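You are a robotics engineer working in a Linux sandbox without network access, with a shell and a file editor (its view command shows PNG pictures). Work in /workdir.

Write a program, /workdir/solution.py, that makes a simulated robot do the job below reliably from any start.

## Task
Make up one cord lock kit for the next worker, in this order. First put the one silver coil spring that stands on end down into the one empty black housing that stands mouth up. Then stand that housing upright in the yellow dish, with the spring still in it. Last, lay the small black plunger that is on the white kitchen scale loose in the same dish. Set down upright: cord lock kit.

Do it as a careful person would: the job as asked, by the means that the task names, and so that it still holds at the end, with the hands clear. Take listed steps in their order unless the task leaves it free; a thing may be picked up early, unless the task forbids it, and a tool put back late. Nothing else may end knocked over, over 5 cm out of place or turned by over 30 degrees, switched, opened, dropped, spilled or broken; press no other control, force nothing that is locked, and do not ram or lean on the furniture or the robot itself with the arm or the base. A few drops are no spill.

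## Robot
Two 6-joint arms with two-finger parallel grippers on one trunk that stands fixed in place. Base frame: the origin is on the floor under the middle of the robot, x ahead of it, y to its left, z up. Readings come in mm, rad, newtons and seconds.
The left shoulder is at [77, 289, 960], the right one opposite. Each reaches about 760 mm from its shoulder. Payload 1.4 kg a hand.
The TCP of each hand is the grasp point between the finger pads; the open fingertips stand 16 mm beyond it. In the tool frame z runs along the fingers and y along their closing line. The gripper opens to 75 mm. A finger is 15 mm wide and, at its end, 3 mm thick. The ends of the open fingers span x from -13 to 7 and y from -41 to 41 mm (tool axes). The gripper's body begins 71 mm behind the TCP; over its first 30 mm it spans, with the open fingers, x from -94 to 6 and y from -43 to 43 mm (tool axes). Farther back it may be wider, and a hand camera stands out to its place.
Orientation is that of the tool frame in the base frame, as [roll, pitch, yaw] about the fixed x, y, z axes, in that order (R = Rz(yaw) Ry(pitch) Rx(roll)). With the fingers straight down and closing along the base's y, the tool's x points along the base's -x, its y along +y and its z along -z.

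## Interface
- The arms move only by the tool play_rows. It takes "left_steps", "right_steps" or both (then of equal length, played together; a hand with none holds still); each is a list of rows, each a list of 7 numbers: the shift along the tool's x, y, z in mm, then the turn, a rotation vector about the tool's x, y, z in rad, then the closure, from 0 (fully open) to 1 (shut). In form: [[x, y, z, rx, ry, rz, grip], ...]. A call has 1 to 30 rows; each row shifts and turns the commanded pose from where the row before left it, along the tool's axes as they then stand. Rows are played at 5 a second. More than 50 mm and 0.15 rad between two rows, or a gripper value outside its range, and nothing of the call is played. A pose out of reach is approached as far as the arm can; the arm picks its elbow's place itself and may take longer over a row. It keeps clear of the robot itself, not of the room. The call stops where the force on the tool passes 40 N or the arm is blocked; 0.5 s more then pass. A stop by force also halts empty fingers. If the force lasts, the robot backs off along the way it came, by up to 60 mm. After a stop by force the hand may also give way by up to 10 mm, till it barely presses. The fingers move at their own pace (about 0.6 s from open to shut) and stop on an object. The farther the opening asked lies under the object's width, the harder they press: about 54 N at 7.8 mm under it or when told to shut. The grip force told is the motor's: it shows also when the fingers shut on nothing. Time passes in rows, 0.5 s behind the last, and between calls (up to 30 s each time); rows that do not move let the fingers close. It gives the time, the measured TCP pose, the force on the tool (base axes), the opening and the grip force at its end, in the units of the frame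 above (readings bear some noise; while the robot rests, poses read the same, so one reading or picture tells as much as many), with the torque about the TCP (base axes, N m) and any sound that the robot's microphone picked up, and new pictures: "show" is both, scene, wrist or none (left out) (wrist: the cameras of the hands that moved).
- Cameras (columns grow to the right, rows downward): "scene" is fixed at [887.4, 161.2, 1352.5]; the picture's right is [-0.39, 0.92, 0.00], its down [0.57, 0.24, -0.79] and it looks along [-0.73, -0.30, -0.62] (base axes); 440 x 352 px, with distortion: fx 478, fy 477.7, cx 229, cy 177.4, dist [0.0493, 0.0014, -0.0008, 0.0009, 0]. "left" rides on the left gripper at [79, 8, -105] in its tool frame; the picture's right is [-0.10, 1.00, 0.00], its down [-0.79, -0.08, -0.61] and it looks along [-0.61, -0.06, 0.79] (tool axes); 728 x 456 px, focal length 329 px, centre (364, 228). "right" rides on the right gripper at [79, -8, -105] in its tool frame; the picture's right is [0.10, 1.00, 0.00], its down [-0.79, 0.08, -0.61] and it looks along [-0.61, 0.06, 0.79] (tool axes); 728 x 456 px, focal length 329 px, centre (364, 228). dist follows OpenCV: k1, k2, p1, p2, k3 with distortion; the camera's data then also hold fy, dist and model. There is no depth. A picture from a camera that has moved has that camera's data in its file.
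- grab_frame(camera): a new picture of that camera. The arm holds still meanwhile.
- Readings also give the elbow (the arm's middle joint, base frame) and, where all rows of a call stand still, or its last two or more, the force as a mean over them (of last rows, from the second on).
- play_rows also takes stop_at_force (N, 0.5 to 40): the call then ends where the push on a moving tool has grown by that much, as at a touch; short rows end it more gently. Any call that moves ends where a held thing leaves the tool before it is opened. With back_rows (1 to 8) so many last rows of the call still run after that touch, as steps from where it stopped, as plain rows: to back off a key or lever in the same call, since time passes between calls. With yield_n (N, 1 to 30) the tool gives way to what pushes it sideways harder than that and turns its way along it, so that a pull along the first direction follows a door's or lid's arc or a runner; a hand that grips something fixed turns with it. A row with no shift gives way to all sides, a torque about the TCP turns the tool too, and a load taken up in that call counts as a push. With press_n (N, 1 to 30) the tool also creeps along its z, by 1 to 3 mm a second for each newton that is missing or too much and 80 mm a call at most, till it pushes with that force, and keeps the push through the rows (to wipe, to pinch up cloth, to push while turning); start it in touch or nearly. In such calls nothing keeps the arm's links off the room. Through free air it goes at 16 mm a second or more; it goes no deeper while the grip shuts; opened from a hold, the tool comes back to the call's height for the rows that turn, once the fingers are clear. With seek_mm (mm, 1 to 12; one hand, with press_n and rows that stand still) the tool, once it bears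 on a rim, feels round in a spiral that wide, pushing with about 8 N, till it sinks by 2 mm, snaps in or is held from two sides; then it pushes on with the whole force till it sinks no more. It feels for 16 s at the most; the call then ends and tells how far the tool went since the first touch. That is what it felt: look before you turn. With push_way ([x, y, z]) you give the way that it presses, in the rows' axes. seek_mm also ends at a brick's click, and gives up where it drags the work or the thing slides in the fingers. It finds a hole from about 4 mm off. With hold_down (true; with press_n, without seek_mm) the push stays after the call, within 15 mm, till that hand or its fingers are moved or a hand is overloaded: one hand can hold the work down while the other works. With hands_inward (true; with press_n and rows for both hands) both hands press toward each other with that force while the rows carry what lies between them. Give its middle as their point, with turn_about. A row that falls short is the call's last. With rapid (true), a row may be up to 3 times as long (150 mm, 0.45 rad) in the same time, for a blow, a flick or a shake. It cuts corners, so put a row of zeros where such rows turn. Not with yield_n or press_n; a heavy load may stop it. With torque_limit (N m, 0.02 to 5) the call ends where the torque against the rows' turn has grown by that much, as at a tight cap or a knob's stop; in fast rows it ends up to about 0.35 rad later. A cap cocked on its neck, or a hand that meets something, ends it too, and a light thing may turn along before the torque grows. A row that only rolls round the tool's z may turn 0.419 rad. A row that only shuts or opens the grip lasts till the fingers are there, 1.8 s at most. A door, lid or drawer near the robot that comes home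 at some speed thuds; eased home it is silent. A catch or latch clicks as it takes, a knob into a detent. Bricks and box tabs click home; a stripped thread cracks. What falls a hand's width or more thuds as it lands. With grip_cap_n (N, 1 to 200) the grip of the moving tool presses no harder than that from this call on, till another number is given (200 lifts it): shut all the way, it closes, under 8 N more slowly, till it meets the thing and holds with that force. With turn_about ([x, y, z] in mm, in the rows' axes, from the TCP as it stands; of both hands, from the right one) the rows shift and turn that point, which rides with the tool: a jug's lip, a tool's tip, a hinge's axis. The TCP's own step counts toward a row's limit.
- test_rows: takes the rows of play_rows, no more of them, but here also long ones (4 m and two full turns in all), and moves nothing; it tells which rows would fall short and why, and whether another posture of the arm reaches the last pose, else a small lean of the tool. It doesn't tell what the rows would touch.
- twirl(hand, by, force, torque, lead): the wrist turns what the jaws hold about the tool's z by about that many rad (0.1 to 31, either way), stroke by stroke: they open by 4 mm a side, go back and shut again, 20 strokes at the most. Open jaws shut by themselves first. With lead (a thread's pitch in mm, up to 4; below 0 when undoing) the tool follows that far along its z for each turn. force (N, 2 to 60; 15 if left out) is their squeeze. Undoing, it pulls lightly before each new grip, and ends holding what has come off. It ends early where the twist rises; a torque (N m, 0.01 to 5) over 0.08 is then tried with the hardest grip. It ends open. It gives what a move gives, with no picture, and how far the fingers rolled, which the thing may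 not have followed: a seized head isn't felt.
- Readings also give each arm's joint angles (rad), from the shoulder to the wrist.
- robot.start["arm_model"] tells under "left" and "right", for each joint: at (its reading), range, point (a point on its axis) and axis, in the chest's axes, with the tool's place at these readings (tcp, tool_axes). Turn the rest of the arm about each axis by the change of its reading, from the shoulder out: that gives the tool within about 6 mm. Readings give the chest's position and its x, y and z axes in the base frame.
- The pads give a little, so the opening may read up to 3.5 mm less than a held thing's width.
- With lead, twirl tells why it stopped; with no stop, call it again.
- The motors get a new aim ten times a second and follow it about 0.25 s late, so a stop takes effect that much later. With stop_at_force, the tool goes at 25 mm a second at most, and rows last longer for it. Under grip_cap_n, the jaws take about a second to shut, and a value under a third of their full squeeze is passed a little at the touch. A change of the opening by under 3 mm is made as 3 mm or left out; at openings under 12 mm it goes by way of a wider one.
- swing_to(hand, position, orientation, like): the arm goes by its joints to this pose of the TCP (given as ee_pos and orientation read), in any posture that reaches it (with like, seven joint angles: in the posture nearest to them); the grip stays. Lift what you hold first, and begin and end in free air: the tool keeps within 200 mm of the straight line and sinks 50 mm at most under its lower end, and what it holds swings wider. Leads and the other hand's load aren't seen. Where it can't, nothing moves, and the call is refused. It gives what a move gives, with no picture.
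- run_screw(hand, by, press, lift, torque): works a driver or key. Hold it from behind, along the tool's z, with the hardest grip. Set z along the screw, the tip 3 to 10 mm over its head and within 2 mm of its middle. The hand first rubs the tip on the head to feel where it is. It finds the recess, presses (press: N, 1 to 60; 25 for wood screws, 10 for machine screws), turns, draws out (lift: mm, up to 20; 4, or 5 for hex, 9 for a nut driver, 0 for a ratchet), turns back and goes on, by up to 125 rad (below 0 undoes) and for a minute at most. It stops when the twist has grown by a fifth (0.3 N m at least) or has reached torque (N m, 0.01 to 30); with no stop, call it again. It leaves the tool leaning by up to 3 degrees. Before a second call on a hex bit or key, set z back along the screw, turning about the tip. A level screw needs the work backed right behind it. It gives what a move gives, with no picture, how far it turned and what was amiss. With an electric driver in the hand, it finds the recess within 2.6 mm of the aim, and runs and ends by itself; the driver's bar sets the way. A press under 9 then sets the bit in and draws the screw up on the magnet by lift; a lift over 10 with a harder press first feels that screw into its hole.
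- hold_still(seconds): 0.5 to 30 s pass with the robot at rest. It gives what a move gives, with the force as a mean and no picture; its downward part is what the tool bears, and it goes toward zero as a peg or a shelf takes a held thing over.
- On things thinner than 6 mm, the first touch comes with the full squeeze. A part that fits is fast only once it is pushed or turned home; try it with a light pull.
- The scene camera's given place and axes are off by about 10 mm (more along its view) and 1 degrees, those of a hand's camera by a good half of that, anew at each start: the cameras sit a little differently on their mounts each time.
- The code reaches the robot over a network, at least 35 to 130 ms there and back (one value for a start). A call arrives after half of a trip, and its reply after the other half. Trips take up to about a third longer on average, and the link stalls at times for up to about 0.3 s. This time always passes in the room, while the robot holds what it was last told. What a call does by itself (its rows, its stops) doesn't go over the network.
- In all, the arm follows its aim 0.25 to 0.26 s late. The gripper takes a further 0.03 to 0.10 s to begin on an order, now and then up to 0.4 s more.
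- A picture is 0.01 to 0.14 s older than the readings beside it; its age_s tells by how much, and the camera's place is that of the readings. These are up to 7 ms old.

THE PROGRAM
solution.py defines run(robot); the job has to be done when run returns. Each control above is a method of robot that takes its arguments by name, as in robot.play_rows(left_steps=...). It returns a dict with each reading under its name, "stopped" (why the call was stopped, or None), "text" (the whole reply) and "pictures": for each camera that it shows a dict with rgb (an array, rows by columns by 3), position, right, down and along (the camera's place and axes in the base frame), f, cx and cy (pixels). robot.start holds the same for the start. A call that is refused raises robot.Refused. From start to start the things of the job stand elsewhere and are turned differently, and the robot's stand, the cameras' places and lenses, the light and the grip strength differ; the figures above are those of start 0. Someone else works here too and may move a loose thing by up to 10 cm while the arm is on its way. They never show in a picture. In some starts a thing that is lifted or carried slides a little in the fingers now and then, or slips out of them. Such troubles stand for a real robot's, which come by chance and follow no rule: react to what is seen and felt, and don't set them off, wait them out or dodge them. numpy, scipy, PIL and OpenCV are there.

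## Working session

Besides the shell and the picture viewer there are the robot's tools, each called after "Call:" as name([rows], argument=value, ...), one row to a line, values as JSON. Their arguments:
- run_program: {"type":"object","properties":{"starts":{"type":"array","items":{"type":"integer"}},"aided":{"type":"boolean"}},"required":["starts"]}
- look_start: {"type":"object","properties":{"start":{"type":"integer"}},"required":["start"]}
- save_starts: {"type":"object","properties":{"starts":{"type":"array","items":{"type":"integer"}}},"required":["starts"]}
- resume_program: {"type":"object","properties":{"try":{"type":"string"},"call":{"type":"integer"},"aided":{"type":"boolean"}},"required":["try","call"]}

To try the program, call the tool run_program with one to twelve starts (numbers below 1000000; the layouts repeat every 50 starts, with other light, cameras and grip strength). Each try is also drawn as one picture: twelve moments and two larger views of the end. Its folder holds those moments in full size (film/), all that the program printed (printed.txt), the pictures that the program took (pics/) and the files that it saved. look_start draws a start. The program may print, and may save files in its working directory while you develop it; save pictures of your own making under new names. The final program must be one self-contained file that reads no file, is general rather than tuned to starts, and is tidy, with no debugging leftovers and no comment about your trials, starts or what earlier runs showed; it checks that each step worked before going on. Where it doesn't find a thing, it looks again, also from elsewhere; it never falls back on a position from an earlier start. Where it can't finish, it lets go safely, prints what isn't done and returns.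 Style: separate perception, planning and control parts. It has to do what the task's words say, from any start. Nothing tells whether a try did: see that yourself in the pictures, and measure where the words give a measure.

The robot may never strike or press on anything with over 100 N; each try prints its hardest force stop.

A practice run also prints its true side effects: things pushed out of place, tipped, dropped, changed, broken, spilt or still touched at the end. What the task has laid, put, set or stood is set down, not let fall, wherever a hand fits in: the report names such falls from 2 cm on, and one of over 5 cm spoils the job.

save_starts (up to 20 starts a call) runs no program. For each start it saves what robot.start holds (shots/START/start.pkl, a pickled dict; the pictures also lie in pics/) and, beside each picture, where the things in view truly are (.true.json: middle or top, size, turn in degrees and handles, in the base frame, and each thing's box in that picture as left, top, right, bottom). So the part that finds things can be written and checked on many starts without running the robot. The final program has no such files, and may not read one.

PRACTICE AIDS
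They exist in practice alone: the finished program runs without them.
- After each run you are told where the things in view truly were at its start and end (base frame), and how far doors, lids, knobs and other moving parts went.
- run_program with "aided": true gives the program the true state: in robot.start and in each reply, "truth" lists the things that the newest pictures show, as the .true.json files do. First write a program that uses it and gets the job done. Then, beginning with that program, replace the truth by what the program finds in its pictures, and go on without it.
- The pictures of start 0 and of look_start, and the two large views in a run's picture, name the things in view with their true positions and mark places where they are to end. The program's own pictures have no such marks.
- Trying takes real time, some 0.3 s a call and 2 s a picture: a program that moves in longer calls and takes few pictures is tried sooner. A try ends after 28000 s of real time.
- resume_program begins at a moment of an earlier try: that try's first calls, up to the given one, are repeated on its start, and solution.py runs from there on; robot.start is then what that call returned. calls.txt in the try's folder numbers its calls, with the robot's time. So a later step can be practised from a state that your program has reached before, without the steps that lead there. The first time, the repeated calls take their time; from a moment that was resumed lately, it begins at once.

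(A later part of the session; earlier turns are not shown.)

```bash
cd /workdir && cat src/b2_things.py && cat src/c_world.py && cat lg.sh dev_tail.py vw.py
```

```text
def spots(view, table, bright):
    """Places of small bright or dark things that stand alone on the table, likeliest first."""
    step, height = 2.0, SPRING_LENGTH / 2 if bright else HOUSING_TOP * 0.7
    grid, uv = view.plan(np.array([450.0, 0.0, table + height]), 450, step)
    known = (sample(view.clear, uv, 0) > 0.5) & ((grid - view.camera.p) @ view.camera.R[:, 2] > 30)
    sharpness = view.camera.f / np.linalg.norm(grid - view.camera.p, axis=-1) ** 2 * (view.camera.p[2] - table)
    known &= sharpness > 0.25
    values = np.log(sample(blur(view.rgb.min(2) if bright else view.rgb.max(2), 0.6), uv, 0) + 8)
    ground = cv2.medianBlur((45 * values).astype(np.uint8), 31).astype(np.float32) / 45
    excess = (values - ground) * known
    strength = blur(excess if bright else -excess, (2.0 if bright else 3.5) / step)
    peaks = (strength == cv2.dilate(strength, disc(15 / step))) & (strength > 0.12) & known
    found = []
    for k in zip(*np.nonzero(peaks)):
        place = grid[k] - height * UP
        score = strength[k] * loneliness(view, place, SPRING_LENGTH if bright else HOUSING_TOP, 9 if bright else 20)
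        if score > 0.05:
            found.append((score, place))
    return sorted(found, key=lambda spot: -spot[0])


def loneliness(view, place, height, radius):
    """From 0 to 1, how evenly bare the table is all round an upright thing."""
    body = place + np.vstack([ring(radius, 0, 16), ring(radius, height, 16)])
    points, normals = outline(view.camera, body, 32)
    gaps = np.array([2.0, 5.0, 8.0])[:, None, None] * max(view.camera.pixels_per_mm(place), 0.7)
    around = view.camera.project(points) + gaps * normals
    known = (sample(view.clear, around, 0) > 0.5)
    if known.mean() < 0.6:
        return 0.0
    colours = np.log(np.stack([sample(view.rgb[..., c], around, 0)[known] for c in range(3)], -1) + 8)
    spread = np.percentile(np.abs(colours - np.median(colours, 0)).max(1), 62)
    return float(np.clip((0.3 - spread) / 0.17, 0, 1) * (np.median(colours) < np.log(175)))


def window(middle, half, zoom=4):
    """The pixel coordinates of a finely sampled square of the picture."""
    ticks = np.arange(-half, half, 1 / zoom)
    return middle + np.stack(np.meshgrid(ticks, ticks), -1)


def nearest_blob(mask, uv, middle, bridge):
    """The pixels of the blob nearest to middle; gaps up to bridge samples wide don't split it."""
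    if not mask.any():
        return None
    _, labels = cv2.connectedComponents(cv2.dilate(mask.astype(np.uint8), disc(bridge / 2)))
    labels = labels * mask
    areas = np.bincount(labels.ravel())
    areas[0] = 0
    distance = np.where(areas[labels] > 0.3 * areas.max(), np.linalg.norm(uv - middle, axis=-1), np.inf)
    return uv[labels == labels.flat[distance.argmin()]]


def enclose(camera, pixels, shape, place, axes, freedom, clear=None, halo=0.0):
    """Move a convex shape until it just encloses the pixels: by how many mm it misses, and its outline."""
    normals = ring(1.0, 0, 24)[:, :2]
    seen = pixels[(pixels @ normals.T).argmax(0)]
    if clear is not None:
        free = sample(clear, seen + 1.5 * normals, 0) > 0.5
        if free.sum() < 18:
            return np.inf, None
        normals, seen = normals[free], seen[free]
    freedom, moved = np.r_[freedom, 0.7], np.zeros(7)
    swell = halo
    for _ in range(8):
        points = shape[(camera.project(place + shape @ axes.T) @ normals.T).argmax(0)]
        world = place + points @ axes.T
        error = ((camera.project(world) - seen) * normals).sum(1) + swell
        slope = camera.slope(world, normals)
        J = np.c_[slope, np.cross(world - place, slope), np.ones(len(slope))] * freedom
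        step = -np.linalg.solve(J.T @ J + np.eye(7), J.T @ error + moved)
        moved += step
        step *= freedom
        place, axes, swell = place + step[:3], turn(step[3:6]) @ axes, swell + step[6]
    miss = np.sqrt(np.mean(error ** 2) + 0.25 * (swell - halo) ** 2) / camera.pixels_per_mm(place)
    return miss, Edges(points, seen, normals, 1.0, place, axes)


def glints(view, middle, half, pixels_per_mm, held=False):
    """The cluster of thin bright marks nearest to middle, which is how coiled wire shows."""
    uv, probe, white = window(middle, half), disc(max(2 * pixels_per_mm, 3)), view.rgb.min(2)
    marks = sample(cv2.morphologyEx(white, cv2.MORPH_TOPHAT, probe.max(1, keepdims=True) if held else probe), uv, 0)
    ground, top = np.median(marks), np.percentile(marks, 99.3)
    if top < 3 * ground + 15:
        return None
    marked = marks > ground + 0.35 * (top - ground)
    if held:
        marked &= sample(white, uv, 0) > 0.6 * np.percentile(sample(white, uv, 0)[marked], 90)
    return nearest_blob(marked, uv, middle, 4 * 2.5 * pixels_per_mm)


def find_spring(view, place):
    """The outline of a spring that stands near a place."""
    camera, middle = view.camera, place + SPRING_LENGTH / 2 * UP
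    size = camera.pixels_per_mm(middle)
    pixels = glints(view, camera.project(middle), 20 * size, size)
    if pixels is None:
        return None
    place = camera.on_level(pixels.mean(0), middle[2]) - SPRING_LENGTH / 2 * UP
    miss, edges = enclose(camera, pixels, SHAPES["spring"], place, np.eye(3), SLIDE, view.clear)
    view.dbg = miss
    return edges if miss < 0.6 + 0.5 / size else None


def find_housing(view, place):
    """The edge of the black mouth in the lighter rim of a housing that stands near a place."""
    step, within = 0.4, 14
    grid, uv = view.plan(place + HOUSING_TOP * UP, within + 10, step)
    values = np.log(sample(blur(view.grey, 0.5), uv, 60) + 10)
    allowed = (np.linalg.norm((grid - place)[..., :2], axis=-1) <= within) & (sample(view.clear, uv, 0) > 0.5)
    cells = np.stack(np.meshgrid(*[np.arange(-10, 10.1, step)] * 2, indexing="ij"), -1)
    best = (0.12, None, None)
    for angle in np.arange(0, np.pi, np.pi / 18):
        local = cells @ turn(angle * UP)[:2, :2]
        beyond = np.abs(local) - np.array(MOUTH_SIZE) / 2
        out, sides = beyond.max(-1), []
        for axis in (0, 1):
            for sign in (-1, 1):
                side = (beyond.argmax(-1) == axis) & (sign * local[..., axis] > 0)
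                rim, inside = side & (out > 0.1) & (out < 1.6), side & (out < -0.1) & (out > -1.6)
                sides.append(cv2.filter2D(values, -1, (rim / rim.sum() - inside / inside.sum()).astype(np.float32)))
        sides = np.sort(sides, 0)
        score = (sides[0] + sides[1] + 0.3 * sides[2]) / 2.3 * allowed
        k = np.unravel_index(score.argmax(), score.shape)
        if score[k] > best[0]:
            best = (score[k], grid[k] - HOUSING_TOP * UP, angle)
    view.dbg = best[0]
    return None if best[1] is None else trace_mouth(view, best[1], best[2], view.clear)


def trace_mouth(view, place, yaw, clear):
    reach = max(1.0, 0.7 * view.camera.pixels_per_mm(place))
    edges = trace(view.camera, 1000 - view.grey, clear, SHAPES["housing"], place, turn(yaw * UP),
                  SLIDE_AND_TURN, (reach, reach, 1.0), 3, 44, along_mouth_side)
    return edges if edges is not None and edges.share > 0.7 else None


def along_mouth_side(points):
    return (np.abs(points[:, :2]) < np.array(MOUTH_SIZE) / 2 - 1).any(1)


def find_upright(view, name, place, within):
    """The spring or the housing: at a place, or else at a likely spot within some mm of it."""
    find = find_spring if name == "spring" else find_housing
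    edges = find(view, place) if view.shows(place + 15 * UP) else None
    if edges is None and within:
        near = [spot for _, spot in spots(view, place[2], name == "spring") if np.linalg.norm(spot - place) < within]
        edges = next(filter(None, (find(view, spot) for spot in near[:4])), None)
    return edges


def dark_marks(view, place, within, avoid):
    """Places of the plunger-sized dark marks near a place, strongest first, but none near those to avoid."""
    step, lift = 1.5, PLUNGER_HEIGHT / 2 * UP
    grid, uv = view.plan(place + lift, within + 20, step)
    values = np.log(sample(view.rgb.max(2), uv, 0) + 8)
    strength = blur(cv2.morphologyEx(values, cv2.MORPH_BLACKHAT, disc(13 / step)), 3.5 / step)
    peaks = (strength == cv2.dilate(strength, disc(9 / step))) & (strength > 0.2) & (sample(view.clear, uv, 0) > 0.5)
    peaks &= np.linalg.norm(grid - place - lift, axis=-1) < within
    for point in avoid:
        peaks &= np.linalg.norm(grid - view.camera.on_level(view.camera.project(point), grid[0, 0, 2]), axis=-1) > 13
    return grid[peaks][np.argsort(-strength[peaks])] - lift


def find_plunger(view, place, within, avoid):
    """The dark mark near a place that best has the plunger's outline."""
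    fits = [outline_plunger(view, mark) for mark in dark_marks(view, place, within, avoid)[:4]]
    miss, edges = min(fits, key=lambda fit: fit[0], default=(np.inf, None))
    view.dbg = miss
    return edges if miss < 1.0 else None


def outline_plunger(view, place):
    """By how many mm a plunger lying near a place misses the sharp edges there, and its outline."""
    camera = view.camera
    middle, size = camera.project(place + PLUNGER_HEIGHT / 2 * UP), camera.pixels_per_mm(place)
    uv = window(middle, 16 * size)
    smooth = blur(view.grey, 0.7)
    steepness = sample(np.hypot(cv2.Sobel(smooth, -1, 1, 0), cv2.Sobel(smooth, -1, 0, 1)) * view.clear, uv, 0)
    pixels = nearest_blob(steepness > 0.5 * np.percentile(steepness, 99.5), uv, middle, 8 * size)
    if pixels is None:
        return np.inf, None
    fits = (enclose(camera, pixels, SHAPES["plunger"], place, turn(yaw * UP), (20, 20, 1e-6, 1e-6, 1e-6, 1.0),
                    view.clear, 1.2) for yaw in np.arange(8) * np.pi / 4)
    return min(fits, key=lambda fit: fit[0])


def spring_slide(view, foot, axes):
    """How far along the fingers the held spring's foot shows from where it should be, in mm, or None."""
    camera, middle = view.tool_camera, foot + axes[:, 2] * SPRING_LENGTH / 3
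    size = camera.pixels_per_mm(middle)
    pixels = glints(view, camera.project(middle), 12 * size, size, True)
    if pixels is None:
        return None
    way = camera.project(foot + [0, 0, 0.5]) - camera.project(foot - [0, 0, 0.5])
    expected = (camera.project(foot + SHAPES["spring"] @ axes.T) @ way).max()
    return ((pixels @ way).max() - expected) / (way @ way)


def glint_in_mouth(view, place, yaw):
    """How much brighter than the housing's rim the brightest part of its inside is, as a ratio."""
    axes = turn(yaw * UP)
    inside = np.vstack([plate(MOUTH_SIZE[0] * k - 1.5, MOUTH_SIZE[1] * k - 1.5, HOUSING_TOP, 1.0) for k in (0.55, 0.7, 0.85, 1)])
    inside, rim = (sample(view.grey, view.camera.project(place + points @ axes.T), 0)
                   for points in (inside, plate(MOUTH_SIZE[0] + 1.6, MOUTH_SIZE[1] + 1.6, HOUSING_TOP, 1.0)))
    return np.percentile(inside, 95) / (np.median(rim) + 1)


# ---------------------------------------------------------------- perception: calibration

class Thing:
    """A thing for as long as it stays in one place; level is its foot's height over the table."""

    def __init__(self, name, place, yaw, level):
        self.name, self.pose, self.level = name, np.array([place[0], place[1], yaw]), level
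        self.seen = 0


class World:
    """Fits the arms' errors and the things' places to all pictures together.

    An arm's errors are its joints' offsets, their sag under load, the shift and turn of the
    camera on its mount and how far bright things bleed in its pictures. Each picture also
    has the play that the joints had at that moment.
    """

    OFFSET, SAG, SHIFT, SPIN, BLEED = slice(0, 6), slice(6, 12), slice(12, 15), slice(15, 18), 18
    ARM_SPREAD = np.r_[[0.03] * 6, [1e-6, 0.002, 0.004, 0.02, 0.02, 1e-6], [5.0] * 3, [0.008] * 3, 0.5]
    PLAY_SPREAD = np.array([0.0025, 0.001, 0.001, 0.0015, 0.002, 0.002])
    TABLE, TABLE_SPREAD = 750.0, 3.0
    PIXEL_SPREAD = {"scale": 0.25, "dish": 1.0, "spring": 0.35, "housing": 0.2, "plunger": 0.5}

    def __init__(self, start):
        self.kinematics = {hand: Kinematics(start, hand) for hand in HANDS}
        self.errors = {hand: np.zeros(19) for hand in HANDS}
        self.mounts = {}
        for hand, kinematics in self.kinematics.items():
            p, R = kinematics.forward(kinematics.at)
            camera = View(start["pictures"][hand]).camera
            self.mounts[hand] = R.T @ (camera.p - p), R.T @ camera.R
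        self.table = self.TABLE
        self.views, self.things = [], {}

    def view(self, hand, reply, play=0.0):
        """The view that a reply holds, placed by the calibration so far."""
        view, kinematics = HandView(reply["pictures"][hand], hand, reply[hand + "_width"]), self.kinematics[hand]
        R = view.camera.R @ self.mounts[hand][1].T
        read = np.array(reply[hand + "_joint angles"])[Kinematics.JOINTS]
        view.joints = kinematics.inverse(view.camera.p - R @ self.mounts[hand][0], R, read, -0.1, -0.1)[0]
        view.torque, view.play = kinematics.gravity(view.joints), np.zeros(6) + play
        self.place_view(view)
        view.mask_gripper(5 if any(v.finger_edges for v in self.views if v.hand == hand) else 20)
        return view

    def joint_errors(self, hand, torque):
        return self.errors[hand][self.OFFSET] + self.errors[hand][self.SAG] * torque

    def place_view(self, view):
        errors, (shift, axes) = self.errors[view.hand], self.mounts[view.hand]
        q = view.joints + self.joint_errors(view.hand, view.torque) + view.play
        p, R, joint_axes, joint_points = self.kinematics[view.hand].chain(q)
        shift, axes = shift + errors[self.SHIFT], turn(errors[self.SPIN]) @ axes
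        view.tool = p, R
        view.tool_camera = Camera(shift, axes, view.f, view.centre)
        view.camera = Camera(p + R @ shift, R @ axes, view.f, view.centre)
        return joint_axes, joint_points

    def place(self, thing):
        return np.r_[thing.pose[:2], self.table + thing.level]

    def support(self, place):
        """The name of what a small thing at a place rests on, and that one's height over the table."""
        dish, scale = self.things.get("dish"), self.things.get("scale")
        if dish and np.linalg.norm(place[:2] - dish.pose[:2]) < DISH_RADIUS - 12:
            return "dish", DISH_FLOOR
        if scale and (np.abs((place[:2] - scale.pose[:2]) @ turn(scale.pose[2] * UP)[:2, :2]) < np.array(SCALE_SIZE) / 2).all():
            return "scale", SCALE_TOP
        return "table", 0.0

    def dark_things(self):
        """Places of what could be taken for the plunger: the housing, and the key in any corner of the scale."""
        scale = self.things["scale"]
        places = list(self.place(scale) + plate(*2 * np.array(SCALE_KEY), SCALE_TOP)[::6] @ turn(scale.pose[2] * UP).T)
        if "housing" in self.things:
            places += [self.place(self.things["housing"]) + z * UP for z in (4, 12, 20)]
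        return places

    def expect(self, name, place, yaw=0.0):
        """Take a thing to be at a place where it has not been seen yet."""
        self.things[name] = Thing(name, place, yaw, 0.0 if name in ("scale", "dish") else self.support(place)[1])

    def note(self, view, name, edges, tolerance):
        """Take in a sighting. One farther than tolerance from the last place starts a new place."""
        thing = self.things.get(name)
        if (thing is None or not thing.seen or np.linalg.norm(edges.place[:2] - thing.pose[:2]) > tolerance
                or name not in ("spring", "dish") and abs(wrap(edges.yaw - thing.pose[2], np.pi)) > 0.25):
            self.expect(name, edges.place, edges.yaw)
            thing = self.things[name]
        if name in ("spring", "dish"):
            edges.points = edges.points @ turn(edges.yaw * UP).T
            thing.pose[2] = 0.0
        elif abs(wrap(edges.yaw - thing.pose[2])) > np.pi / 2:
            edges.points = edges.points * [-1, -1, 1]
        thing.seen += 1
        view.sightings.append((thing, edges))

    def equations(self, view, columns, size):
        """The view's weighted pixel errors, and their slopes by the unknowns and by its play."""
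        joint_axes, joint_points = self.place_view(view)
        arm, bleed = columns[view.hand], self.errors[view.hand][self.BLEED]
        errors, slopes = [], []
        for thing, edges in [(None, edges) for edges in view.finger_edges] + view.sightings:
            J = np.zeros((len(edges.points), size + 6))
            own = J[:, arm:arm + 19]
            if thing is None:
                camera, R, X, spread = view.tool_camera, np.eye(3), edges.points, 0.15
            else:
                camera, R, spread = view.camera, view.tool[1], self.PIXEL_SPREAD[thing.name]
                arms = edges.points @ turn(thing.pose[2] * UP).T
                X = self.place(thing) + arms
            error = ((camera.project(X) - edges.seen) * edges.normals).sum(1)
            slope = camera.slope(X, edges.normals)
            own[:, self.SHIFT] = -slope @ R
            own[:, self.SPIN] = -np.cross(X - camera.p, slope) @ R
            if thing is not None:
                by_joint = -np.einsum("njk,nk->nj", np.cross(joint_axes, X[:, None] - joint_points), slope)
                own[:, self.OFFSET], own[:, self.SAG], J[:, size:] = by_joint, by_joint * view.torque, by_joint
                J[:, 0] = slope[:, 2]
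                J[:, columns[thing]:columns[thing] + 2] = slope[:, :2]
                if thing.name not in ("spring", "dish"):
                    J[:, columns[thing] + 2] = np.cross(arms, slope)[:, 2]
            if thing is None or thing.name == "scale":
                own[:, self.BLEED] = -1 if thing is None else 1
                error = error + bleed * own[:, self.BLEED]
            else:
                error, J = error - error.mean(), J - J.mean(0)
            weight = 1 / (spread * np.sqrt(len(error) / 4)) / np.sqrt(1 + np.mean(error ** 2) / (4 * spread + 1) ** 2)
            errors.append(error * weight)
            slopes.append(J * weight)
        return np.concatenate(errors), np.vstack(slopes)

    def adjust(self, view, rounds=3):
        """Add a view and fit everything anew."""
        if view.sightings or view.finger_edges:
            self.views.append(view)
        things = list({thing: None for v in self.views for thing, _ in v.sightings})
        columns = {hand: 1 + 19 * k for k, hand in enumerate(HANDS)}
        columns.update({thing: 39 + 3 * k for k, thing in enumerate(things)})
        size = 39 + 3 * len(things)
        firmness = 1 / np.r_[self.TABLE_SPREAD, self.ARM_SPREAD, self.ARM_SPREAD, [1e3, 1e3, 3] * len(things)] ** 2
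        for _ in range(rounds):
            now = np.r_[self.table - self.TABLE, *self.errors.values(), np.zeros(size - 39)]
            H, g, plays = np.diag(firmness), firmness * now, []
            for v in self.views:
                error, J = self.equations(v, columns, size)
                shared, own = J[:, :size], J[:, size:]
                inverse = np.linalg.inv(own.T @ own + np.diag(self.PLAY_SPREAD ** -2))
                link, pull = shared.T @ own, own.T @ error + v.play / self.PLAY_SPREAD ** 2
                H += shared.T @ shared - link @ inverse @ link.T
                g += shared.T @ error - link @ inverse @ pull
                plays.append((inverse, link, pull))
            step = -np.linalg.solve(H, g)
            self.table += step[0]
            for hand in HANDS:
                self.errors[hand] += step[columns[hand]:columns[hand] + 19]
            for thing in things:
                thing.pose += step[columns[thing]:columns[thing] + 3]
            for v, (inverse, link, pull) in zip(self.views, plays):
                v.play -= inverse @ (pull + link.T @ step)
        self.place_view(view)
#!/bin/bash
# lg.sh run from to [pattern-to-drop]
awk -v a=$2 -v b=$3 '{n=substr($1,2,length($1)-2)+0; if(n>=a&&n<=b)print}' runs/$1/dbg.txt | grep -vE "${4:-  mv |cal }" | sed -E 's/ +/ /g; s/\.0([] ])/\1/g; s/ D\[[^]]*\] y[^ ]* t[^ ]*//; s/ P\[[^]]*\] y90 t90//' | cut -c1-170


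import pickle, traceback
np.set_printoptions(suppress=True, linewidth=250, precision=1, floatmode="fixed", legacy="1.25")
_LINES, _REC = [], []
def dbg(*a):
    _LINES.append("[%d] " % len(_REC) + " ".join("%.2f" % x if isinstance(x, float) else str(x) for x in a))
def tru(arm):
    T = {t["name"]: t for t in arm.reply.get("truth", [])}
    out = []
    for n, k in (("yellow dish", "D"), ("coil spring", "S"), ("cord lock housing with spring", "H"), ("cord lock plunger", "P")):
        if n in T: out.append("%s%s y%s t%s" % (k, np.array(T[n].get("centre", T[n].get("top"))), T[n].get("yaw"), T[n].get("tilt")))
    if out: dbg("    truth", *out)
class _Rec:
    def __init__(s, robot):
        s.robot, s.start, s.Refused = robot, robot.start, robot.Refused
    def __getattr__(s, name):
        def call(**kw):
            r = getattr(s.robot, name)(**kw)
            c = dict(r); c["pictures"] = {k: dict(p, rgb=cv2.imencode(".png", p["rgb"])[1]) for k, p in (r.get("pictures") or {}).items()}
            _REC.append((name, kw, c))
            return r
        return call
_main = run
def run(robot):
    try:
        _main(_Rec(robot))
    except Exception:
        print(traceback.format_exc()[-900:])
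    open("dbg.txt", "w").write("\n".join(_LINES) + "\n")
    pickle.dump((robot.start, _REC), open("rec.pkl", "wb"))
# usage: vw.py run calls... : crops around the fingertips
import sys
from replay import *
run=sys.argv[1]; calls=[int(a) for a in sys.argv[2:] if a.isdigit()]
opt=dict(a.split('=') for a in sys.argv[2:] if '=' in a)
w=int(opt.get('w',50));k=int(opt.get('k',3));n=int(opt.get('n',4));gam=float(opt.get('g',.6))
ims=[]
for i,h,r in views(run):
    if i in calls or (i+1 in calls and 0):
        p=r['pictures'][h]; rgb=p['rgb']
        cx,cy=int(opt.get('x',364)),int(opt.get('y',205))
        a=cv2.copyMakeBorder(rgb,400,400,400,400,0)[cy-w+400:cy+w+400,cx-w+400:cx+w+400]
        im=cv2.resize((255*(a[:,:,::-1]/255.)**gam).astype(np.uint8),None,fx=k,fy=k,interpolation=cv2.INTER_CUBIC)
        cv2.putText(im,str(i),(2,14),0,.5,(0,255,255),1); ims.append(im)
while len(ims)%n: ims.append(0*ims[0])
cv2.imwrite('m.png',np.vstack([np.hstack(ims[i:i+n]) for i in range(0,len(ims),n)]))
```

```bash
cd /workdir && cat src/a_geom.py && cat src/b_see.py
```

```text
import cv2
import numpy as np
from scipy.ndimage import map_coordinates
from scipy.spatial.transform import Rotation

UP = np.array([0.0, 0.0, 1.0])
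HANDS = ("right", "left")


def unit(v):
    return v / np.linalg.norm(v, axis=-1, keepdims=True)


def turn(rotvec):
    return cv2.Rodrigues(np.asarray(rotvec, float))[0]


def rotvec(R):
    return Rotation.from_matrix(R).as_rotvec()


def wrap(angle, period=2 * np.pi):
    return (angle + period / 2) % period - period / 2


def heading(yaw):
    return np.array([np.cos(yaw), np.sin(yaw), 0.0])


def tool_axes(yaw, pitch=0.0):
    """Fingers down, leaning forward by pitch toward the heading yaw; they close level."""
    return turn(yaw * UP) @ turn([0, -pitch, 0]) @ np.diag([-1.0, 1.0, -1.0])


class Kinematics:
    """The six moving joints of one arm."""

    JOINTS = [0, 1, 3, 4, 5, 6]
    LINK_KG = (0.0, 1.4, 1.0, 0.45, 0.4, 0.7)

    def __init__(self, start, hand):
        model = start["arm_model"][hand]
        self.at, self.range, self.point, axis = (
            np.array(model[key], float)[self.JOINTS] for key in ("at", "range", "point", "axis"))
        self.axis = unit(axis)
        self.tcp = np.array(model["tcp"], float)
        self.axes = Rotation.from_matrix(np.array(model["tool_axes"]).T).as_matrix()
        self.chest = np.array(start["chest position"], float)
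        self.shoulder = self.chest + self.point[0]

    def chain(self, q):
        """The tool's pose, and each joint's axis and place."""
        R, t, axes, points = np.eye(3), self.chest, [], []
        for axis, point, change in zip(self.axis, self.point, q - self.at):
            axes.append(R @ axis)
            points.append(R @ point + t)
            R = R @ turn(axis * change)
            t = points[-1] - R @ point
        return R @ self.tcp + t, R @ self.axes, np.array(axes), np.array(points)

    def forward(self, q):
        return self.chain(q)[:2]

    def jacobian(self, q):
        p, _, axes, points = self.chain(q)
        return np.vstack([np.cross(axes, p - points).T, axes.T])

    def gravity(self, q):
        """Rough torque of the arm's own weight at each joint, in N m."""
        p, _, axes, points = self.chain(q)
        middles = (points + np.vstack([points[1:], p])) / 2
        weights = -9.81e-3 * np.array(self.LINK_KG)[:, None] * UP
        return np.array([axes[j] @ np.cross(middles[j:] - points[j], weights[j:]).sum(0)
                         for j in range(6)])

    def inverse(self, p, R, q, margin=0.0, bend=0.0):
        """Joints nearest to the pose within the limits, and by how many mm they miss it."""
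        low, high = self.range[:, 0] + margin, self.range[:, 1] - margin
        low[2] = STRAIGHT_ELBOW + bend
        weight = np.array([1, 1, 1, 150, 150, 150.0])
        q = np.clip(q, low, high)
        for _ in range(60):
            here, axes = self.forward(q)
            miss = np.r_[p - here, rotvec(R @ axes.T)] * weight
            J = self.jacobian(q) * weight[:, None]
            push = J.T @ miss
            J[:, ((q <= low) & (push < 0)) | ((q >= high) & (push > 0))] = 0
            step = np.linalg.solve(J.T @ J + 4 * np.eye(6), J.T @ miss)
            if np.abs(step).max() < 1e-6:
                break
            q = np.clip(q + step * min(1, 0.3 / np.abs(step).max()), low, high)
        return q, np.linalg.norm(miss)

    def bearing(self, p):
        """The heading from the shoulder to a point."""
        return np.arctan2(p[1] - self.shoulder[1], p[0] - self.shoulder[0])

    def distance(self, p):
        return np.hypot(p[0] - self.shoulder[0], p[1] - self.shoulder[1])

    def posture(self, p, R, margin=0.1, bend=0.35):
        """Joints for the pose with room to spare, or None."""
        first = self.at[0] + self.axis[0, 2] * wrap(self.bearing(p) - self.bearing(self.chest + self.point[2]))
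        q, miss = self.inverse(p, R, np.array([first, 0.6, 1.4, 0.8, 1.57, 0.0]), margin, bend)
        return q if miss < 0.2 else None


STRAIGHT_ELBOW = 0.24


# ---------------------------------------------------------------- perception: shapes

def ring(radius, z, count=32):
    angles = np.arange(count) * 2 * np.pi / count
    return np.c_[radius * np.cos(angles), radius * np.sin(angles), np.full(count, float(z))]


def plate(length, width, z, corner=0.0):
    """The edge of a level rectangle, its length along x, with round corners."""
    arc = ring(1.0, 0.0, 24) @ turn([0, 0, np.pi / 24]).T
    return arc * corner + np.sign(arc) * [length / 2 - corner, width / 2 - corner, 0] + z * UP


SCALE_SIZE, SCALE_TOP, SCALE_KEY = (220.0, 170.0), 18.0, (86.0, 55.0)
DISH_RADIUS, DISH_RIM, DISH_FLOOR = 60.0, 37.0, 7.0
SPRING_WIDTH, SPRING_LENGTH = 6.0, 17.0
HOUSING_WIDTH, HOUSING_TOP, MOUTH_SIZE, RIM_SIZE = 12.0, 24.0, (11.0, 7.0), (14.5, 10.2)
PLUNGER_LENGTH, PLUNGER_WIDTH, PLUNGER_HEIGHT = 16.0, 11.0, 6.0
TIP = 16.0

SHAPES = {
    "scale": np.vstack([plate(*SCALE_SIZE, z, 20.0) for z in (17.6, 12.3)]),
    "dish": np.vstack([ring(59.2, 36.0), ring(50.0, 14.0), ring(36.0, 0.0)]),
    "spring": np.vstack([ring(SPRING_WIDTH / 2, z, 16) for z in (0.3, SPRING_LENGTH - 0.3)]),
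    "housing": plate(*MOUTH_SIZE, HOUSING_TOP),
    "plunger": np.vstack([plate(PLUNGER_LENGTH, PLUNGER_WIDTH, z, 1.0) for z in (0.2, PLUNGER_HEIGHT - 0.2)]
                         + [[[PLUNGER_LENGTH / 2 + 3, y, z] for y in (-1.5, 1.5) for z in (1.5, 4.5)]]),
}
# One finger in the tool frame; y counts outward from its pad.
FINGER_END = np.array([[6.0, 0.15, 16], [6.0, 2.83, 16], [-4.9, 0.15, 16],
                       [6.3, 6.2, -4], [6.3, 0.15, -4], [-22.4, 0.15, -4]])
FINGER_ROOT = np.array([[6.0, 31, -68], [6.0, 27, -45], [6.0, 0, -68], [-52.0, 0, -68]])


def finger(points, side, opening):
    return (points + [0, opening / 2, 0]) * [1, side, 1]


# ---------------------------------------------------------------- perception: pictures

class Camera:
    def __init__(self, p, R, f, centre):
        self.p, self.R, self.f, self.centre = p, R, f, centre

    def project(self, X):
        c = (X - self.p) @ self.R
        return self.centre + self.f * c[..., :2] / np.maximum(c[..., 2:], 1e-3)

    def ray(self, uv):
        xy = (np.asarray(uv) - self.centre) / self.f
        return unit(np.concatenate([xy, np.ones_like(xy[..., :1])], -1) @ self.R.T)

    def on_level(self, uv, z):
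        ray = self.ray(uv)
        return self.p + ray * (z - self.p[2]) / np.minimum(ray[..., 2:], -1e-3)

    def pixels_per_mm(self, X):
        return self.f / max((X - self.p) @ self.R[:, 2], 1e-3)

    def slope(self, X, normals):
        """How far each point's image moves along its normal per mm that the point moves."""
        c = (X - self.p) @ self.R
        along = -(normals * c[:, :2]).sum(1) / c[:, 2]
        return (np.c_[normals, along] * self.f / c[:, 2:]) @ self.R.T


def sample(image, uv, outside=np.nan):
    """Image values at pixel coordinates, in which the first pixel's middle is (0.5, 0.5)."""
    return map_coordinates(image, [uv[..., 1] - 0.5, uv[..., 0] - 0.5], np.float32, order=1, cval=outside)


def blur(image, sigma):
    return cv2.GaussianBlur(image, (0, 0), sigma)


def disc(radius):
    size = 2 * int(round(radius)) + 1
    return cv2.getStructuringElement(cv2.MORPH_ELLIPSE, (size, size))


def fill_hull(mask, uv, value=1):
    hull = cv2.convexHull(np.clip(uv, -2000, 2000).astype(np.float32))
    cv2.fillConvexPoly(mask, np.round((hull - 0.5) * 16).astype(np.int32), value, shift=4)


def outline(camera, points, count):
    """Points spread along the outline of a convex body, and its outward normals in the picture."""
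    corners = points[cv2.convexHull(camera.project(points).astype(np.float32), returnPoints=False)[:, 0]]
    following = np.roll(corners, -1, 0)
    sides = camera.project(following) - camera.project(corners)
    lengths = np.linalg.norm(sides, axis=1)
    ends = np.cumsum(lengths)
    places = (np.arange(count) + 0.5) * ends[-1] / count
    k = np.searchsorted(ends, places)
    back = ((ends[k] - places) / lengths[k])[:, None]
    return following[k] + (corners[k] - following[k]) * back, unit(sides[k] @ [[0, -1], [1, 0]])


def snap(image, uv, normals, reach):
    """Where the image falls outward by the largest share near each point, and the size of that fall."""
    steps = np.arange(-reach - 2, reach + 2.01, 0.25)
    lines = uv[:, None] + normals[:, None] * steps[:, None]
    across = (normals @ [[0, 1], [-1, 0]])[:, None] * 0.7
    profile = sum(sample(image, lines + k * across) for k in (-1, 0, 1)) / 3
    fall = np.nan_to_num(profile[:, :-4] - profile[:, 4:])
    steps = steps[2:-2]
    share = fall / (np.nan_to_num(profile[:, 2:-2]) + 15) * (np.abs(steps) <= reach)
    near = np.abs(steps - steps[share.argmax(1)][:, None]) <= 1.0
    peak = (fall * near).argmax(1)
    height = fall[np.arange(len(uv)), peak]
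    weight = (np.abs(steps - steps[peak][:, None]) <= 1.25) * (np.clip(fall - 0.4 * height[:, None], 0, None) + 1e-9)
    return uv + normals * ((weight @ steps) / weight.sum(1))[:, None], height * np.isfinite(profile).all(1)


class Edges:
    """Points of a body's outline (in its own frame), and where a picture shows them."""

    def __init__(self, points, seen, normals, share, place, axes):
        self.points, self.seen, self.normals = points, seen, normals
        self.share, self.place, self.axes = share, place, axes

    @property
    def yaw(self):
        return np.arctan2(self.axes[1, 0], self.axes[0, 0])


def trace(camera, image, clear, shape, place, axes, freedom, reaches, contrast, count=48, keep=None):
    """Move a convex shape until its outline lies on the image's edges; it is brighter inside.

    freedom is the expected shift (mm) and turn (rad) along the camera's world axes.
    """
    freedom, moved, swell = np.r_[freedom, 0.7], np.zeros(7), 0.0
    for reach in reaches:
        world, normals = outline(camera, place + shape @ axes.T, count)
        points = (world - place) @ axes
        wanted = np.ones(count, bool) if keep is None else keep(points)
        seen, fall = snap(image, camera.project(world) + swell * normals, normals, reach)
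        wanted &= sample(clear, camera.project(world), 0) > 0.5
        good = wanted & (fall > contrast) & (sample(clear, seen, 0) > 0.5)
        if good.sum() < 6:
            return None
        points, seen, normals = points[good], seen[good], normals[good]
        for _ in range(4):
            world = place + points @ axes.T
            error = ((camera.project(world) - seen) * normals).sum(1) + swell
            slope = camera.slope(world, normals)
            J = np.c_[slope, np.cross(world - place, slope), np.ones(len(slope))] * freedom
            weight = 1 / (1 + (error / (0.25 * reach)) ** 2) / (0.3 * reach) ** 2
            step = -np.linalg.solve(J.T @ (J * weight[:, None]) + np.eye(7), J.T @ (weight * error) + moved)
            moved += step
            step *= freedom
            place, axes, swell = place + step[:3], turn(step[3:6]) @ axes, swell + step[6]
    good = np.abs(error) < 1.0
    if good.sum() < 6:
        return None
    return Edges(points[good], seen[good], normals[good], good.sum() / wanted.sum(), place, axes)


class View:
    """One picture with its camera, and the part of it that the gripper leaves clear."""

    def __init__(self, picture):
        self.rgb = np.asarray(picture["rgb"], np.float32)
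        self.f, self.centre = picture["f"], np.array([picture["cx"], picture["cy"]], float)
        if picture.get("dist") is not None:
            lens = np.array([[self.f, 0, self.centre[0]], [0, picture["fy"], self.centre[1]], [0, 0, 1]])
            self.rgb = cv2.undistort(self.rgb, lens, np.array(picture["dist"], float))
        axes = np.array([picture["right"], picture["down"], picture["along"]], float).T
        self.camera = Camera(np.array(picture["position"], float), Rotation.from_matrix(axes).as_matrix(),
                             self.f, self.centre)
        self.grey = self.rgb.mean(2)
        self.clear = np.ones_like(self.grey)

    def yellowness(self):
        red, green, blue = cv2.split(blur(self.rgb, 0.6))
        return (np.minimum(red, green) - blue - 0.6 * np.abs(red - green)) / (red + 40)

    def plan(self, middle, half, step):
        """A square grid on the level of middle, its rows along x, and the grid's pixels."""
        ticks = np.arange(-half, half + step / 2, step)
        grid = middle + np.stack(np.meshgrid(ticks, ticks, [0.0], indexing="ij"), -1)[:, :, 0]
        return grid, self.camera.project(grid)

    def shows(self, X, margin=0):
        """Whether a point and margin pixels around it are in the picture and clear of the gripper."""
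        around = self.camera.project(X) + margin * ring(1.0, 0, 8)[:, :2]
        return bool((sample(self.clear, around, 0) > 0.5).all())


class HandView(View):
    """A picture of a hand's camera, with the arm's state and what was found in it."""

    def __init__(self, picture, hand, opening):
        super().__init__(picture)
        self.hand, self.opening = hand, opening
        self.joints = self.torque = self.tool = self.tool_camera = None
        self.play = np.zeros(6)
        self.sightings, self.finger_edges = [], []

    def mask_gripper(self, margin):
        mask = np.zeros(self.grey.shape, np.uint8)
        for side in (-1, 1):
            for part in (FINGER_END, np.vstack([FINGER_END[3:], FINGER_ROOT])):
                fill_hull(mask, self.tool_camera.project(finger(part, side, self.opening)))
        mask[int(self.tool_camera.project(FINGER_ROOT[2])[1]) - 8:] = 1
        self.clear = 1 - cv2.dilate(mask, disc(margin)).astype(np.float32)


def inside_plate(size, corner, yaw, half, step):
    """For each cell of a plan grid, its depth in mm inside a turned rounded rectangle."""
    ticks = np.arange(-half, half + step / 2, step)
    cells = np.stack(np.meshgrid(ticks, ticks, indexing="ij"), -1) @ turn(yaw * UP)[:2, :2]
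    beyond = np.abs(cells) - np.array(size) / 2 + corner
    return corner - np.linalg.norm(np.maximum(beyond, 0), axis=-1) - np.minimum(beyond.max(-1), 0)


# ---------------------------------------------------------------- perception: the things

SLIDE = (20, 20, 1e-6, 1e-6, 1e-6, 1e-6)
SLIDE_AND_TURN = (20, 20, 1e-6, 1e-6, 1e-6, 0.3)
LOOSE = (30, 30, 15, 0.06, 0.06, 0.15)


def find_fingers(view, within):
    """The outlines of the fingers' ends where they stand against something white."""
    camera, found = view.tool_camera, []
    ground = cv2.dilate(view.grey, disc(6))
    lit = (ground > 0.6 * np.percentile(view.grey, 97)).astype(np.float32)
    shade = view.grey / (ground + 1)
    white = np.where(lit > 0, shade, 0.3).astype(np.float32)
    for side in (-1, 1):
        shape = finger(FINGER_END, side, view.opening)
        column, row = camera.project(shape[0]).astype(int)
        mask = np.zeros(white.shape, np.uint8)
        fill_hull(mask, camera.project(shape))
        part = np.s_[row - 6:row + 20, column - 20:column + 21]
        inner, outer = mask[part], (cv2.dilate(mask, disc(4)) - mask)[part]
        scores = cv2.matchTemplate(white[row - 6 - within:row + 20 + within, column - 20 - within:column + 21 + within],
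                                   (outer / outer.sum() - inner / inner.sum()).astype(np.float32), cv2.TM_CCORR)
        _, score, _, best = cv2.minMaxLoc(scores)
        if score < 0.35:
            continue
        shift = camera.R[:, :2] @ (np.array(best) - within) / camera.pixels_per_mm(shape[0])
        edges = trace(camera, 400 - 100 * shade, cv2.erode(lit, disc(2)), shape, shift, np.eye(3),
                      (3, 3, 3, 0.01, 0.01, 0.01), (3, 2, 2), 12, 140, lambda points: points[:, 2] > 2)
        if edges is not None and edges.share > 0.85 and len(edges.points) >= 35:
            found.append(edges)
    return found


def locate_scale(view, table, guess=None):
    """Roughly where a white rounded rectangle of the scale's size lies: its place and yaw."""
    middle, half, yaws = np.array([500.0, 0.0]), 500, np.arange(0, np.pi, np.pi / 36)
    if guess is not None:
        middle, half, yaws = guess[:2], 260, [guess[2]]
    grid, uv = view.plan(np.r_[middle, table + SCALE_TOP], half, 5)
    known = sample(view.clear, uv, 0) > 0.5
    values = sample(view.rgb.min(2), uv, 0)
    if known.sum() < 500:
        return None
    level = (np.percentile(values[known], 20) + np.percentile(values[known], 98)) / 2
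    signs = (np.where(values > level, 1, -1) * known).astype(np.float32)
    best = (0.3, None)
    for yaw in yaws:
        depth = inside_plate(SCALE_SIZE, 20, yaw, 170, 5)
        inner, outer = (cv2.filter2D(signs, -1, (part / part.sum()).astype(np.float32), borderType=cv2.BORDER_CONSTANT)
                        for part in (depth > 0, (depth <= 0) & (depth > -25)))
        score = inner - np.maximum(outer + 0.6, 0)
        k = np.unravel_index(score.argmax(), score.shape)
        if score[k] > best[0]:
            best = (score[k], np.r_[grid[k][:2], yaw])
    return best[1]


def along_scale_side(points):
    return (np.abs(points[:, :2]) < np.array(SCALE_SIZE) / 2 - 25).any(1)


def trace_scale(view, table, pose):
    """The scale's outline, from a rough place and yaw."""
    white = view.rgb.min(2)
    place, axes = np.r_[pose[:2], table], turn(pose[2] * UP)
    unmarked = cv2.morphologyEx(white, cv2.MORPH_CLOSE, disc(8))
    for image, reaches, keep in ((unmarked, (24, 16, 10, 8), None), (white, (8, 6, 3, 2, 2), along_scale_side)):
        edges = trace(view.camera, image, view.clear, SHAPES["scale"], place, axes, LOOSE, reaches, 8, 170, keep)
        if edges is None:
            return None
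        place, axes = edges.place, edges.axes
    return edges if edges.share > 0.88 and len(edges.points) >= 40 else None


def find_scale(view, table, pose):
    edges = trace_scale(view, table, pose)
    if edges is None:
        pose = locate_scale(view, table, pose)
        edges = None if pose is None else trace_scale(view, table, pose)
    return edges


def find_dish(view, table):
    """The yellow blob that has the outline of the dish."""
    yellow = view.yellowness()
    mask = cv2.morphologyEx(((yellow > 0.2) & (view.clear > 0.5)).astype(np.uint8), cv2.MORPH_OPEN, disc(2))
    count, labels, stats, middles = cv2.connectedComponentsWithStats(mask)
    for k in 1 + np.argsort(-stats[1:, cv2.CC_STAT_AREA])[:3]:
        place = view.camera.on_level(middles[k], table + 25) - 25 * UP
        size = DISH_RADIUS * view.camera.pixels_per_mm(place)
        if stats[k, cv2.CC_STAT_AREA] < 0.3 * size ** 2 or size < 15:
            continue
        edges = trace(view.camera, 100 + 100 * np.clip(yellow, -0.05, 0.3), view.clear, SHAPES["dish"], place,
                      np.eye(3), (30, 30, 4, 0.01, 0.01, 1e-6), (0.5 * size, 0.3 * size, 8, 4, 3, 3), 4, 80)
        if edges is not None and edges.share > 0.6 and len(edges.points) >= 30:
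            return edges
    return None
```

```bash
cd /workdir && ./lg.sh 012_start0 30 140
```

```text
[30] see spring [-10.7 11.3 -0] 0 0.55
[32] see spring [-0.3 -0.1 0] 0 0.33
[34] see spring [ 1.7 -0.3 -0] 0 0.47
[34] TURN right [ 0 46.7]
[37] see housing [-0.7 1.9 0] 159 0.7718528 glint 0.34
[39] see housing [-0.1 0.5 0] 160 0.8462792 glint 0.19
[41] see housing [-0 -0.4 0] 160 0.8489577 glint 0.08
[43] see housing [-0.3 -0.1 0] 159 0.82010156 glint 0.06
[43] take housing miss [0.6 0.7 1.5]
[44] gripped housing 11.80 9.50 [-0.7 0 23.5]
[48] set [-0 0.4 0.6]
[49] set [0.2 0.1 0.4]
[49] set [0.2 0.1 0.4]
[50] truth S[368 -2 758] y-159 t0 H[ 412 -139 762] y-155 t1
[52] truth S[368 -2 758] y-159 t0 H[ 412 -138 762] y-155 t0
[56] see housing [-0.1 -1.4 0] 25 0.5601715 glint 0.50
[58] see housing [-1.2 1.1 0] 25 0.60102826 glint 0.59
[60] see housing [ 0.9 -0.5 0] 26 0.69728065 glint 0.42
[60] SPRING right [0 0.1]
[63] see spring [ 0.4 -1 -0] 0 0.35
[65] see spring [-0.9 1.7 -0] 0 0.30
[67] see spring [-0.6 -0.4 0] 0 0.18
[69] see spring [ 0.1 -0.4 0] 0 0.28
[69] take spring miss [-2.3 0.1 -2.3]
[71] see spring [ 0.5 -0.1 0] 0 0.33
[71] take spring miss [1.6 0.1 3.3]
[73] see spring [-0.4 0.4 0] 0 0.27
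[73] take spring miss [0.6 0.2 1.6]
[75] gripped spring 5.30 11.20 [ 0.1 -0 26]
[77] truth S[368 -1 801] y-159 t1 H[ 412 -138 762] y-155 t0
[79] see housing [-0.3 0.4 0] 24 0.9093736 glint 0.28
[81] slide 2.29
[81] mouth (array([-0.2, 0.2, 0]), 36)
[81] aim [ 2.5 0 14.7]
[81] truth S[ 412 -138 796] y-179 t1 H[ 412 -138 762] y-155 t0
[83] slide 2.30
[83] mouth None
[83] aim [-1 0.4 1.9]
[83] truth S[ 410 -140 783] y-180 t0 H[ 412 -138 762] y-155 t0
[85] slide 2.30
[85] mouth (array([-0.3, -0.2, -0]), 19)
[85] aim [0.7 0.4 6.9]
[85] truth S[ 411 -139 788] y-179 t0 H[ 412 -138 762] y-155 t0
[87] slide 2.25
[87] mouth (array([-0.0, -0.1, 0]), 19)
[87] aim [ 1 -0.1 6.6]
[87] truth S[ 411 -139 788] y-180 t0 H[ 412 -138 762] y-155 t0
[89] slide 2.06
[89] mouth (array([ 0.4, -0.2, 0]), 14)
[89] aim [ 2.3 -0.1 -1.7]
[89] truth S[ 413 -138 780] y-180 t1 H[ 412 -138 762] y-155 t0
[91] slide 3.81
[91] mouth None
[91] aim [ 3.1 -0.3 -7.6]
[91] truth S[ 414 -138 774] y-180 t1 H[ 412 -138 762] y-155 t0
[93] truth S[ 413 -138 761] y-180 t0 H[ 412 -138 762] y-155 t0
[96] see housing [-9.6 -5.7 0] 107 0.36542267 glint 1.10
[98] see housing NOT FOUND 0.29379997
[100] see housing NOT FOUND 0.46440125
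[102] see housing [-1.3 1.9 0] 104 0.42188516 glint 1.28
[104] see spring NOT FOUND 0
[106] see spring NOT FOUND 0
[108] see spring NOT FOUND 2.98
[110] see spring NOT FOUND 1.91
[112] see spring NOT FOUND 7.74
[114] see spring NOT FOUND 5.59
[116] see spring NOT FOUND 6.82
[118] see spring NOT FOUND 5.69
[123] see spring NOT FOUND 0
[125] see spring NOT FOUND 4.49
[127] see spring NOT FOUND 0
[129] see spring NOT FOUND 0
```

```bash
cd /workdir && rm -f m.png && python vw.py 012_start0 81 85 89 91 93 96 98 100 102 60 w=60 k=2 n=5 y=195 && ./lg.sh 012_start18 60 110 | head -50
```

```text
Traceback (most recent call last):
  File "/workdir/vw.py", line 8, in <module>
    for i,h,r in views(run):
                 ~~~~~^^^^^
  File "/workdir/replay.py", line 27, in views
    S,R=load(run);last=S
        ~~~~^^^^^
  File "/workdir/replay.py", line 3, in load
    S,R=pickle.load(open(run+'/rec.pkl','rb'))
                    ~~~~^^^^^^^^^^^^^^^^^^^^^
FileNotFoundError: [Errno 2] No such file or directory: '012_start0/rec.pkl'
```

View /workdir/m.png

```text
The path /workdir/m.png does not exist. Please provide a valid path.
```

```bash
cd /workdir && cat replay.py && rm -f m.png && python vw.py runs/012_start0 81 85 89 91 93 96 98 100 102 60 w=60 k=2 n=5 y=195 && ./lg.sh 012_start18 60 110 | head -50
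```

```text
import pickle,sys,cv2,numpy as np,subprocess
def load(run):
    S,R=pickle.load(open(run+'/rec.pkl','rb'))
    return S,R
def unpack(c):
    c=dict(c);c['pictures']={k:dict(p,rgb=cv2.imdecode(p['rgb'],1)) for k,p in c['pictures'].items()};return c
class End(BaseException): pass
class Fake:
    Refused=ValueError
    def __init__(s,run,stop=None): s.start,s.R=load(run);s.i=0;s.stop=stop
    def __getattr__(s,name):
        def call(**kw):
            if s.i>=len(s.R) or s.R[s.i][0]!=name or (s.stop and s.i>=s.stop): raise End()
            s.i+=1;return unpack(s.R[s.i-1][2])
        return call
def replay(run,stop=None,src='/workdir/solution.py'):
    """returns (globals, job) after playing the recorded replies"""
    G={};exec(compile(open(src).read(),'solution.py','exec'),G)
    jobs=[];J=G['Job'];init=J.__init__
    def ini(s,*a): jobs.append(s);init(s,*a)
    J.__init__=ini
    try: G['_main'](G['_Rec'](Fake(run,stop)))
    except End: pass
    return G,jobs[0]
def views(run):
    """(call number, hand, merged reply) of each picture"""
    S,R=load(run);last=S
    for i,(n,kw,c) in enumerate(R):
        if n=='grab_frame': yield i+1,kw['camera'],{**last,**unpack(c)}
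        else: last=c
[60] see spring [-1.5 0.4 0] 0 0.20
[62] see spring [-0 -0.1 0] 0 0.22
[64] see spring [-0.6 0.2 -0] 0 0.32
[66] see spring [ 0.4 -0 -0] 0 0.23
[66] take spring miss [ 1.4 -0.3 1]
[67] gripped spring 5.00 12.90 [-1 -0 25.5]
[69] truth S[ 370 -136 802] y21 t0 H[387 -39 762] y-143 t0 P[630 459 753] y169 t90
[71] see housing [-1.4 1.3 0] 36 0.8758679 glint 0.29
[73] slide 2.47
[73] mouth (array([ 0.9, -0.5, 0]), 19)
[73] aim [-2 -0.4 10.9]
[73] truth S[384 -40 792] y32 t0 H[387 -39 762] y-143 t0 P[630 459 753] y169 t90
[75] slide 3.22
[75] mouth (array([-0.1, -0.1, -0]), 28)
[75] aim [2.9 1.3 8.7]
[75] truth S[389 -39 789] y34 t1 H[387 -39 762] y-143 t0 P[630 459 753] y169 t90
[77] slide 4.08
[77] mouth None
[77] aim [-1.5 0.1 3.3]
[77] truth S[385 -40 783] y35 t0 H[387 -39 762] y-143 t0 P[630 459 753] y169 t90
[79] slide 4.24
[79] mouth (array([-0.0, -0.1, 0]), 14)
[79] aim [-0.3 0.8 5.3]
[79] truth S[386 -40 785] y35 t0 H[387 -39 762] y-143 t0 P[630 459 753] y169 t90
[81] slide 4.27
[81] mouth (array([-0.1, 0.5, 0]), 18)
[81] aim [ 0.8 -0.2 6]
[81] truth S[386 -39 786] y34 t0 H[387 -39 762] y-143 t0 P[630 459 753] y169 t90
[83] slide 4.28
[83] mouth (array([-0.2, 0.2, 0]), 17)
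[83] aim [ 1.2 -0 5.6]
[83] truth S[387 -39 785] y34 t0 H[387 -39 762] y-143 t0 P[630 459 753] y169 t90
[85] slide -7.20
[85] mouth None
[85] aim [ 2.3 -0.3 -3.2]
[85] truth S[388 -38 777] y34 t1 H[387 -39 762] y-143 t0 P[630 459 753] y169 t90
[87] slide 1.43
[87] mouth None
[87] aim [ 4.3 -0.1 -6.2]
[87] truth S[389 -37 774] y34 t1 H[387 -38 762] y-143 t4 P[630 459 753] y169 t90
[89] truth S[386 -39 772] y34 t27 H[387 -39 762] y-143 t0 P[630 459 753] y169 t90
[92] see housing NOT FOUND 0.21330345
[94] see housing NOT FOUND 0.41970968
[96] see housing NOT FOUND 0.4944353
[98] see housing NOT FOUND 0.4428085
[100] see housing NOT FOUND 0.5218785
[102] see housing NOT FOUND 0.39176264
[104] see housing NOT FOUND 0.12
[106] see housing NOT FOUND 0.12
[108] see housing [14.8 -0.2 0] 31 0.18201663 glint 0.99
```

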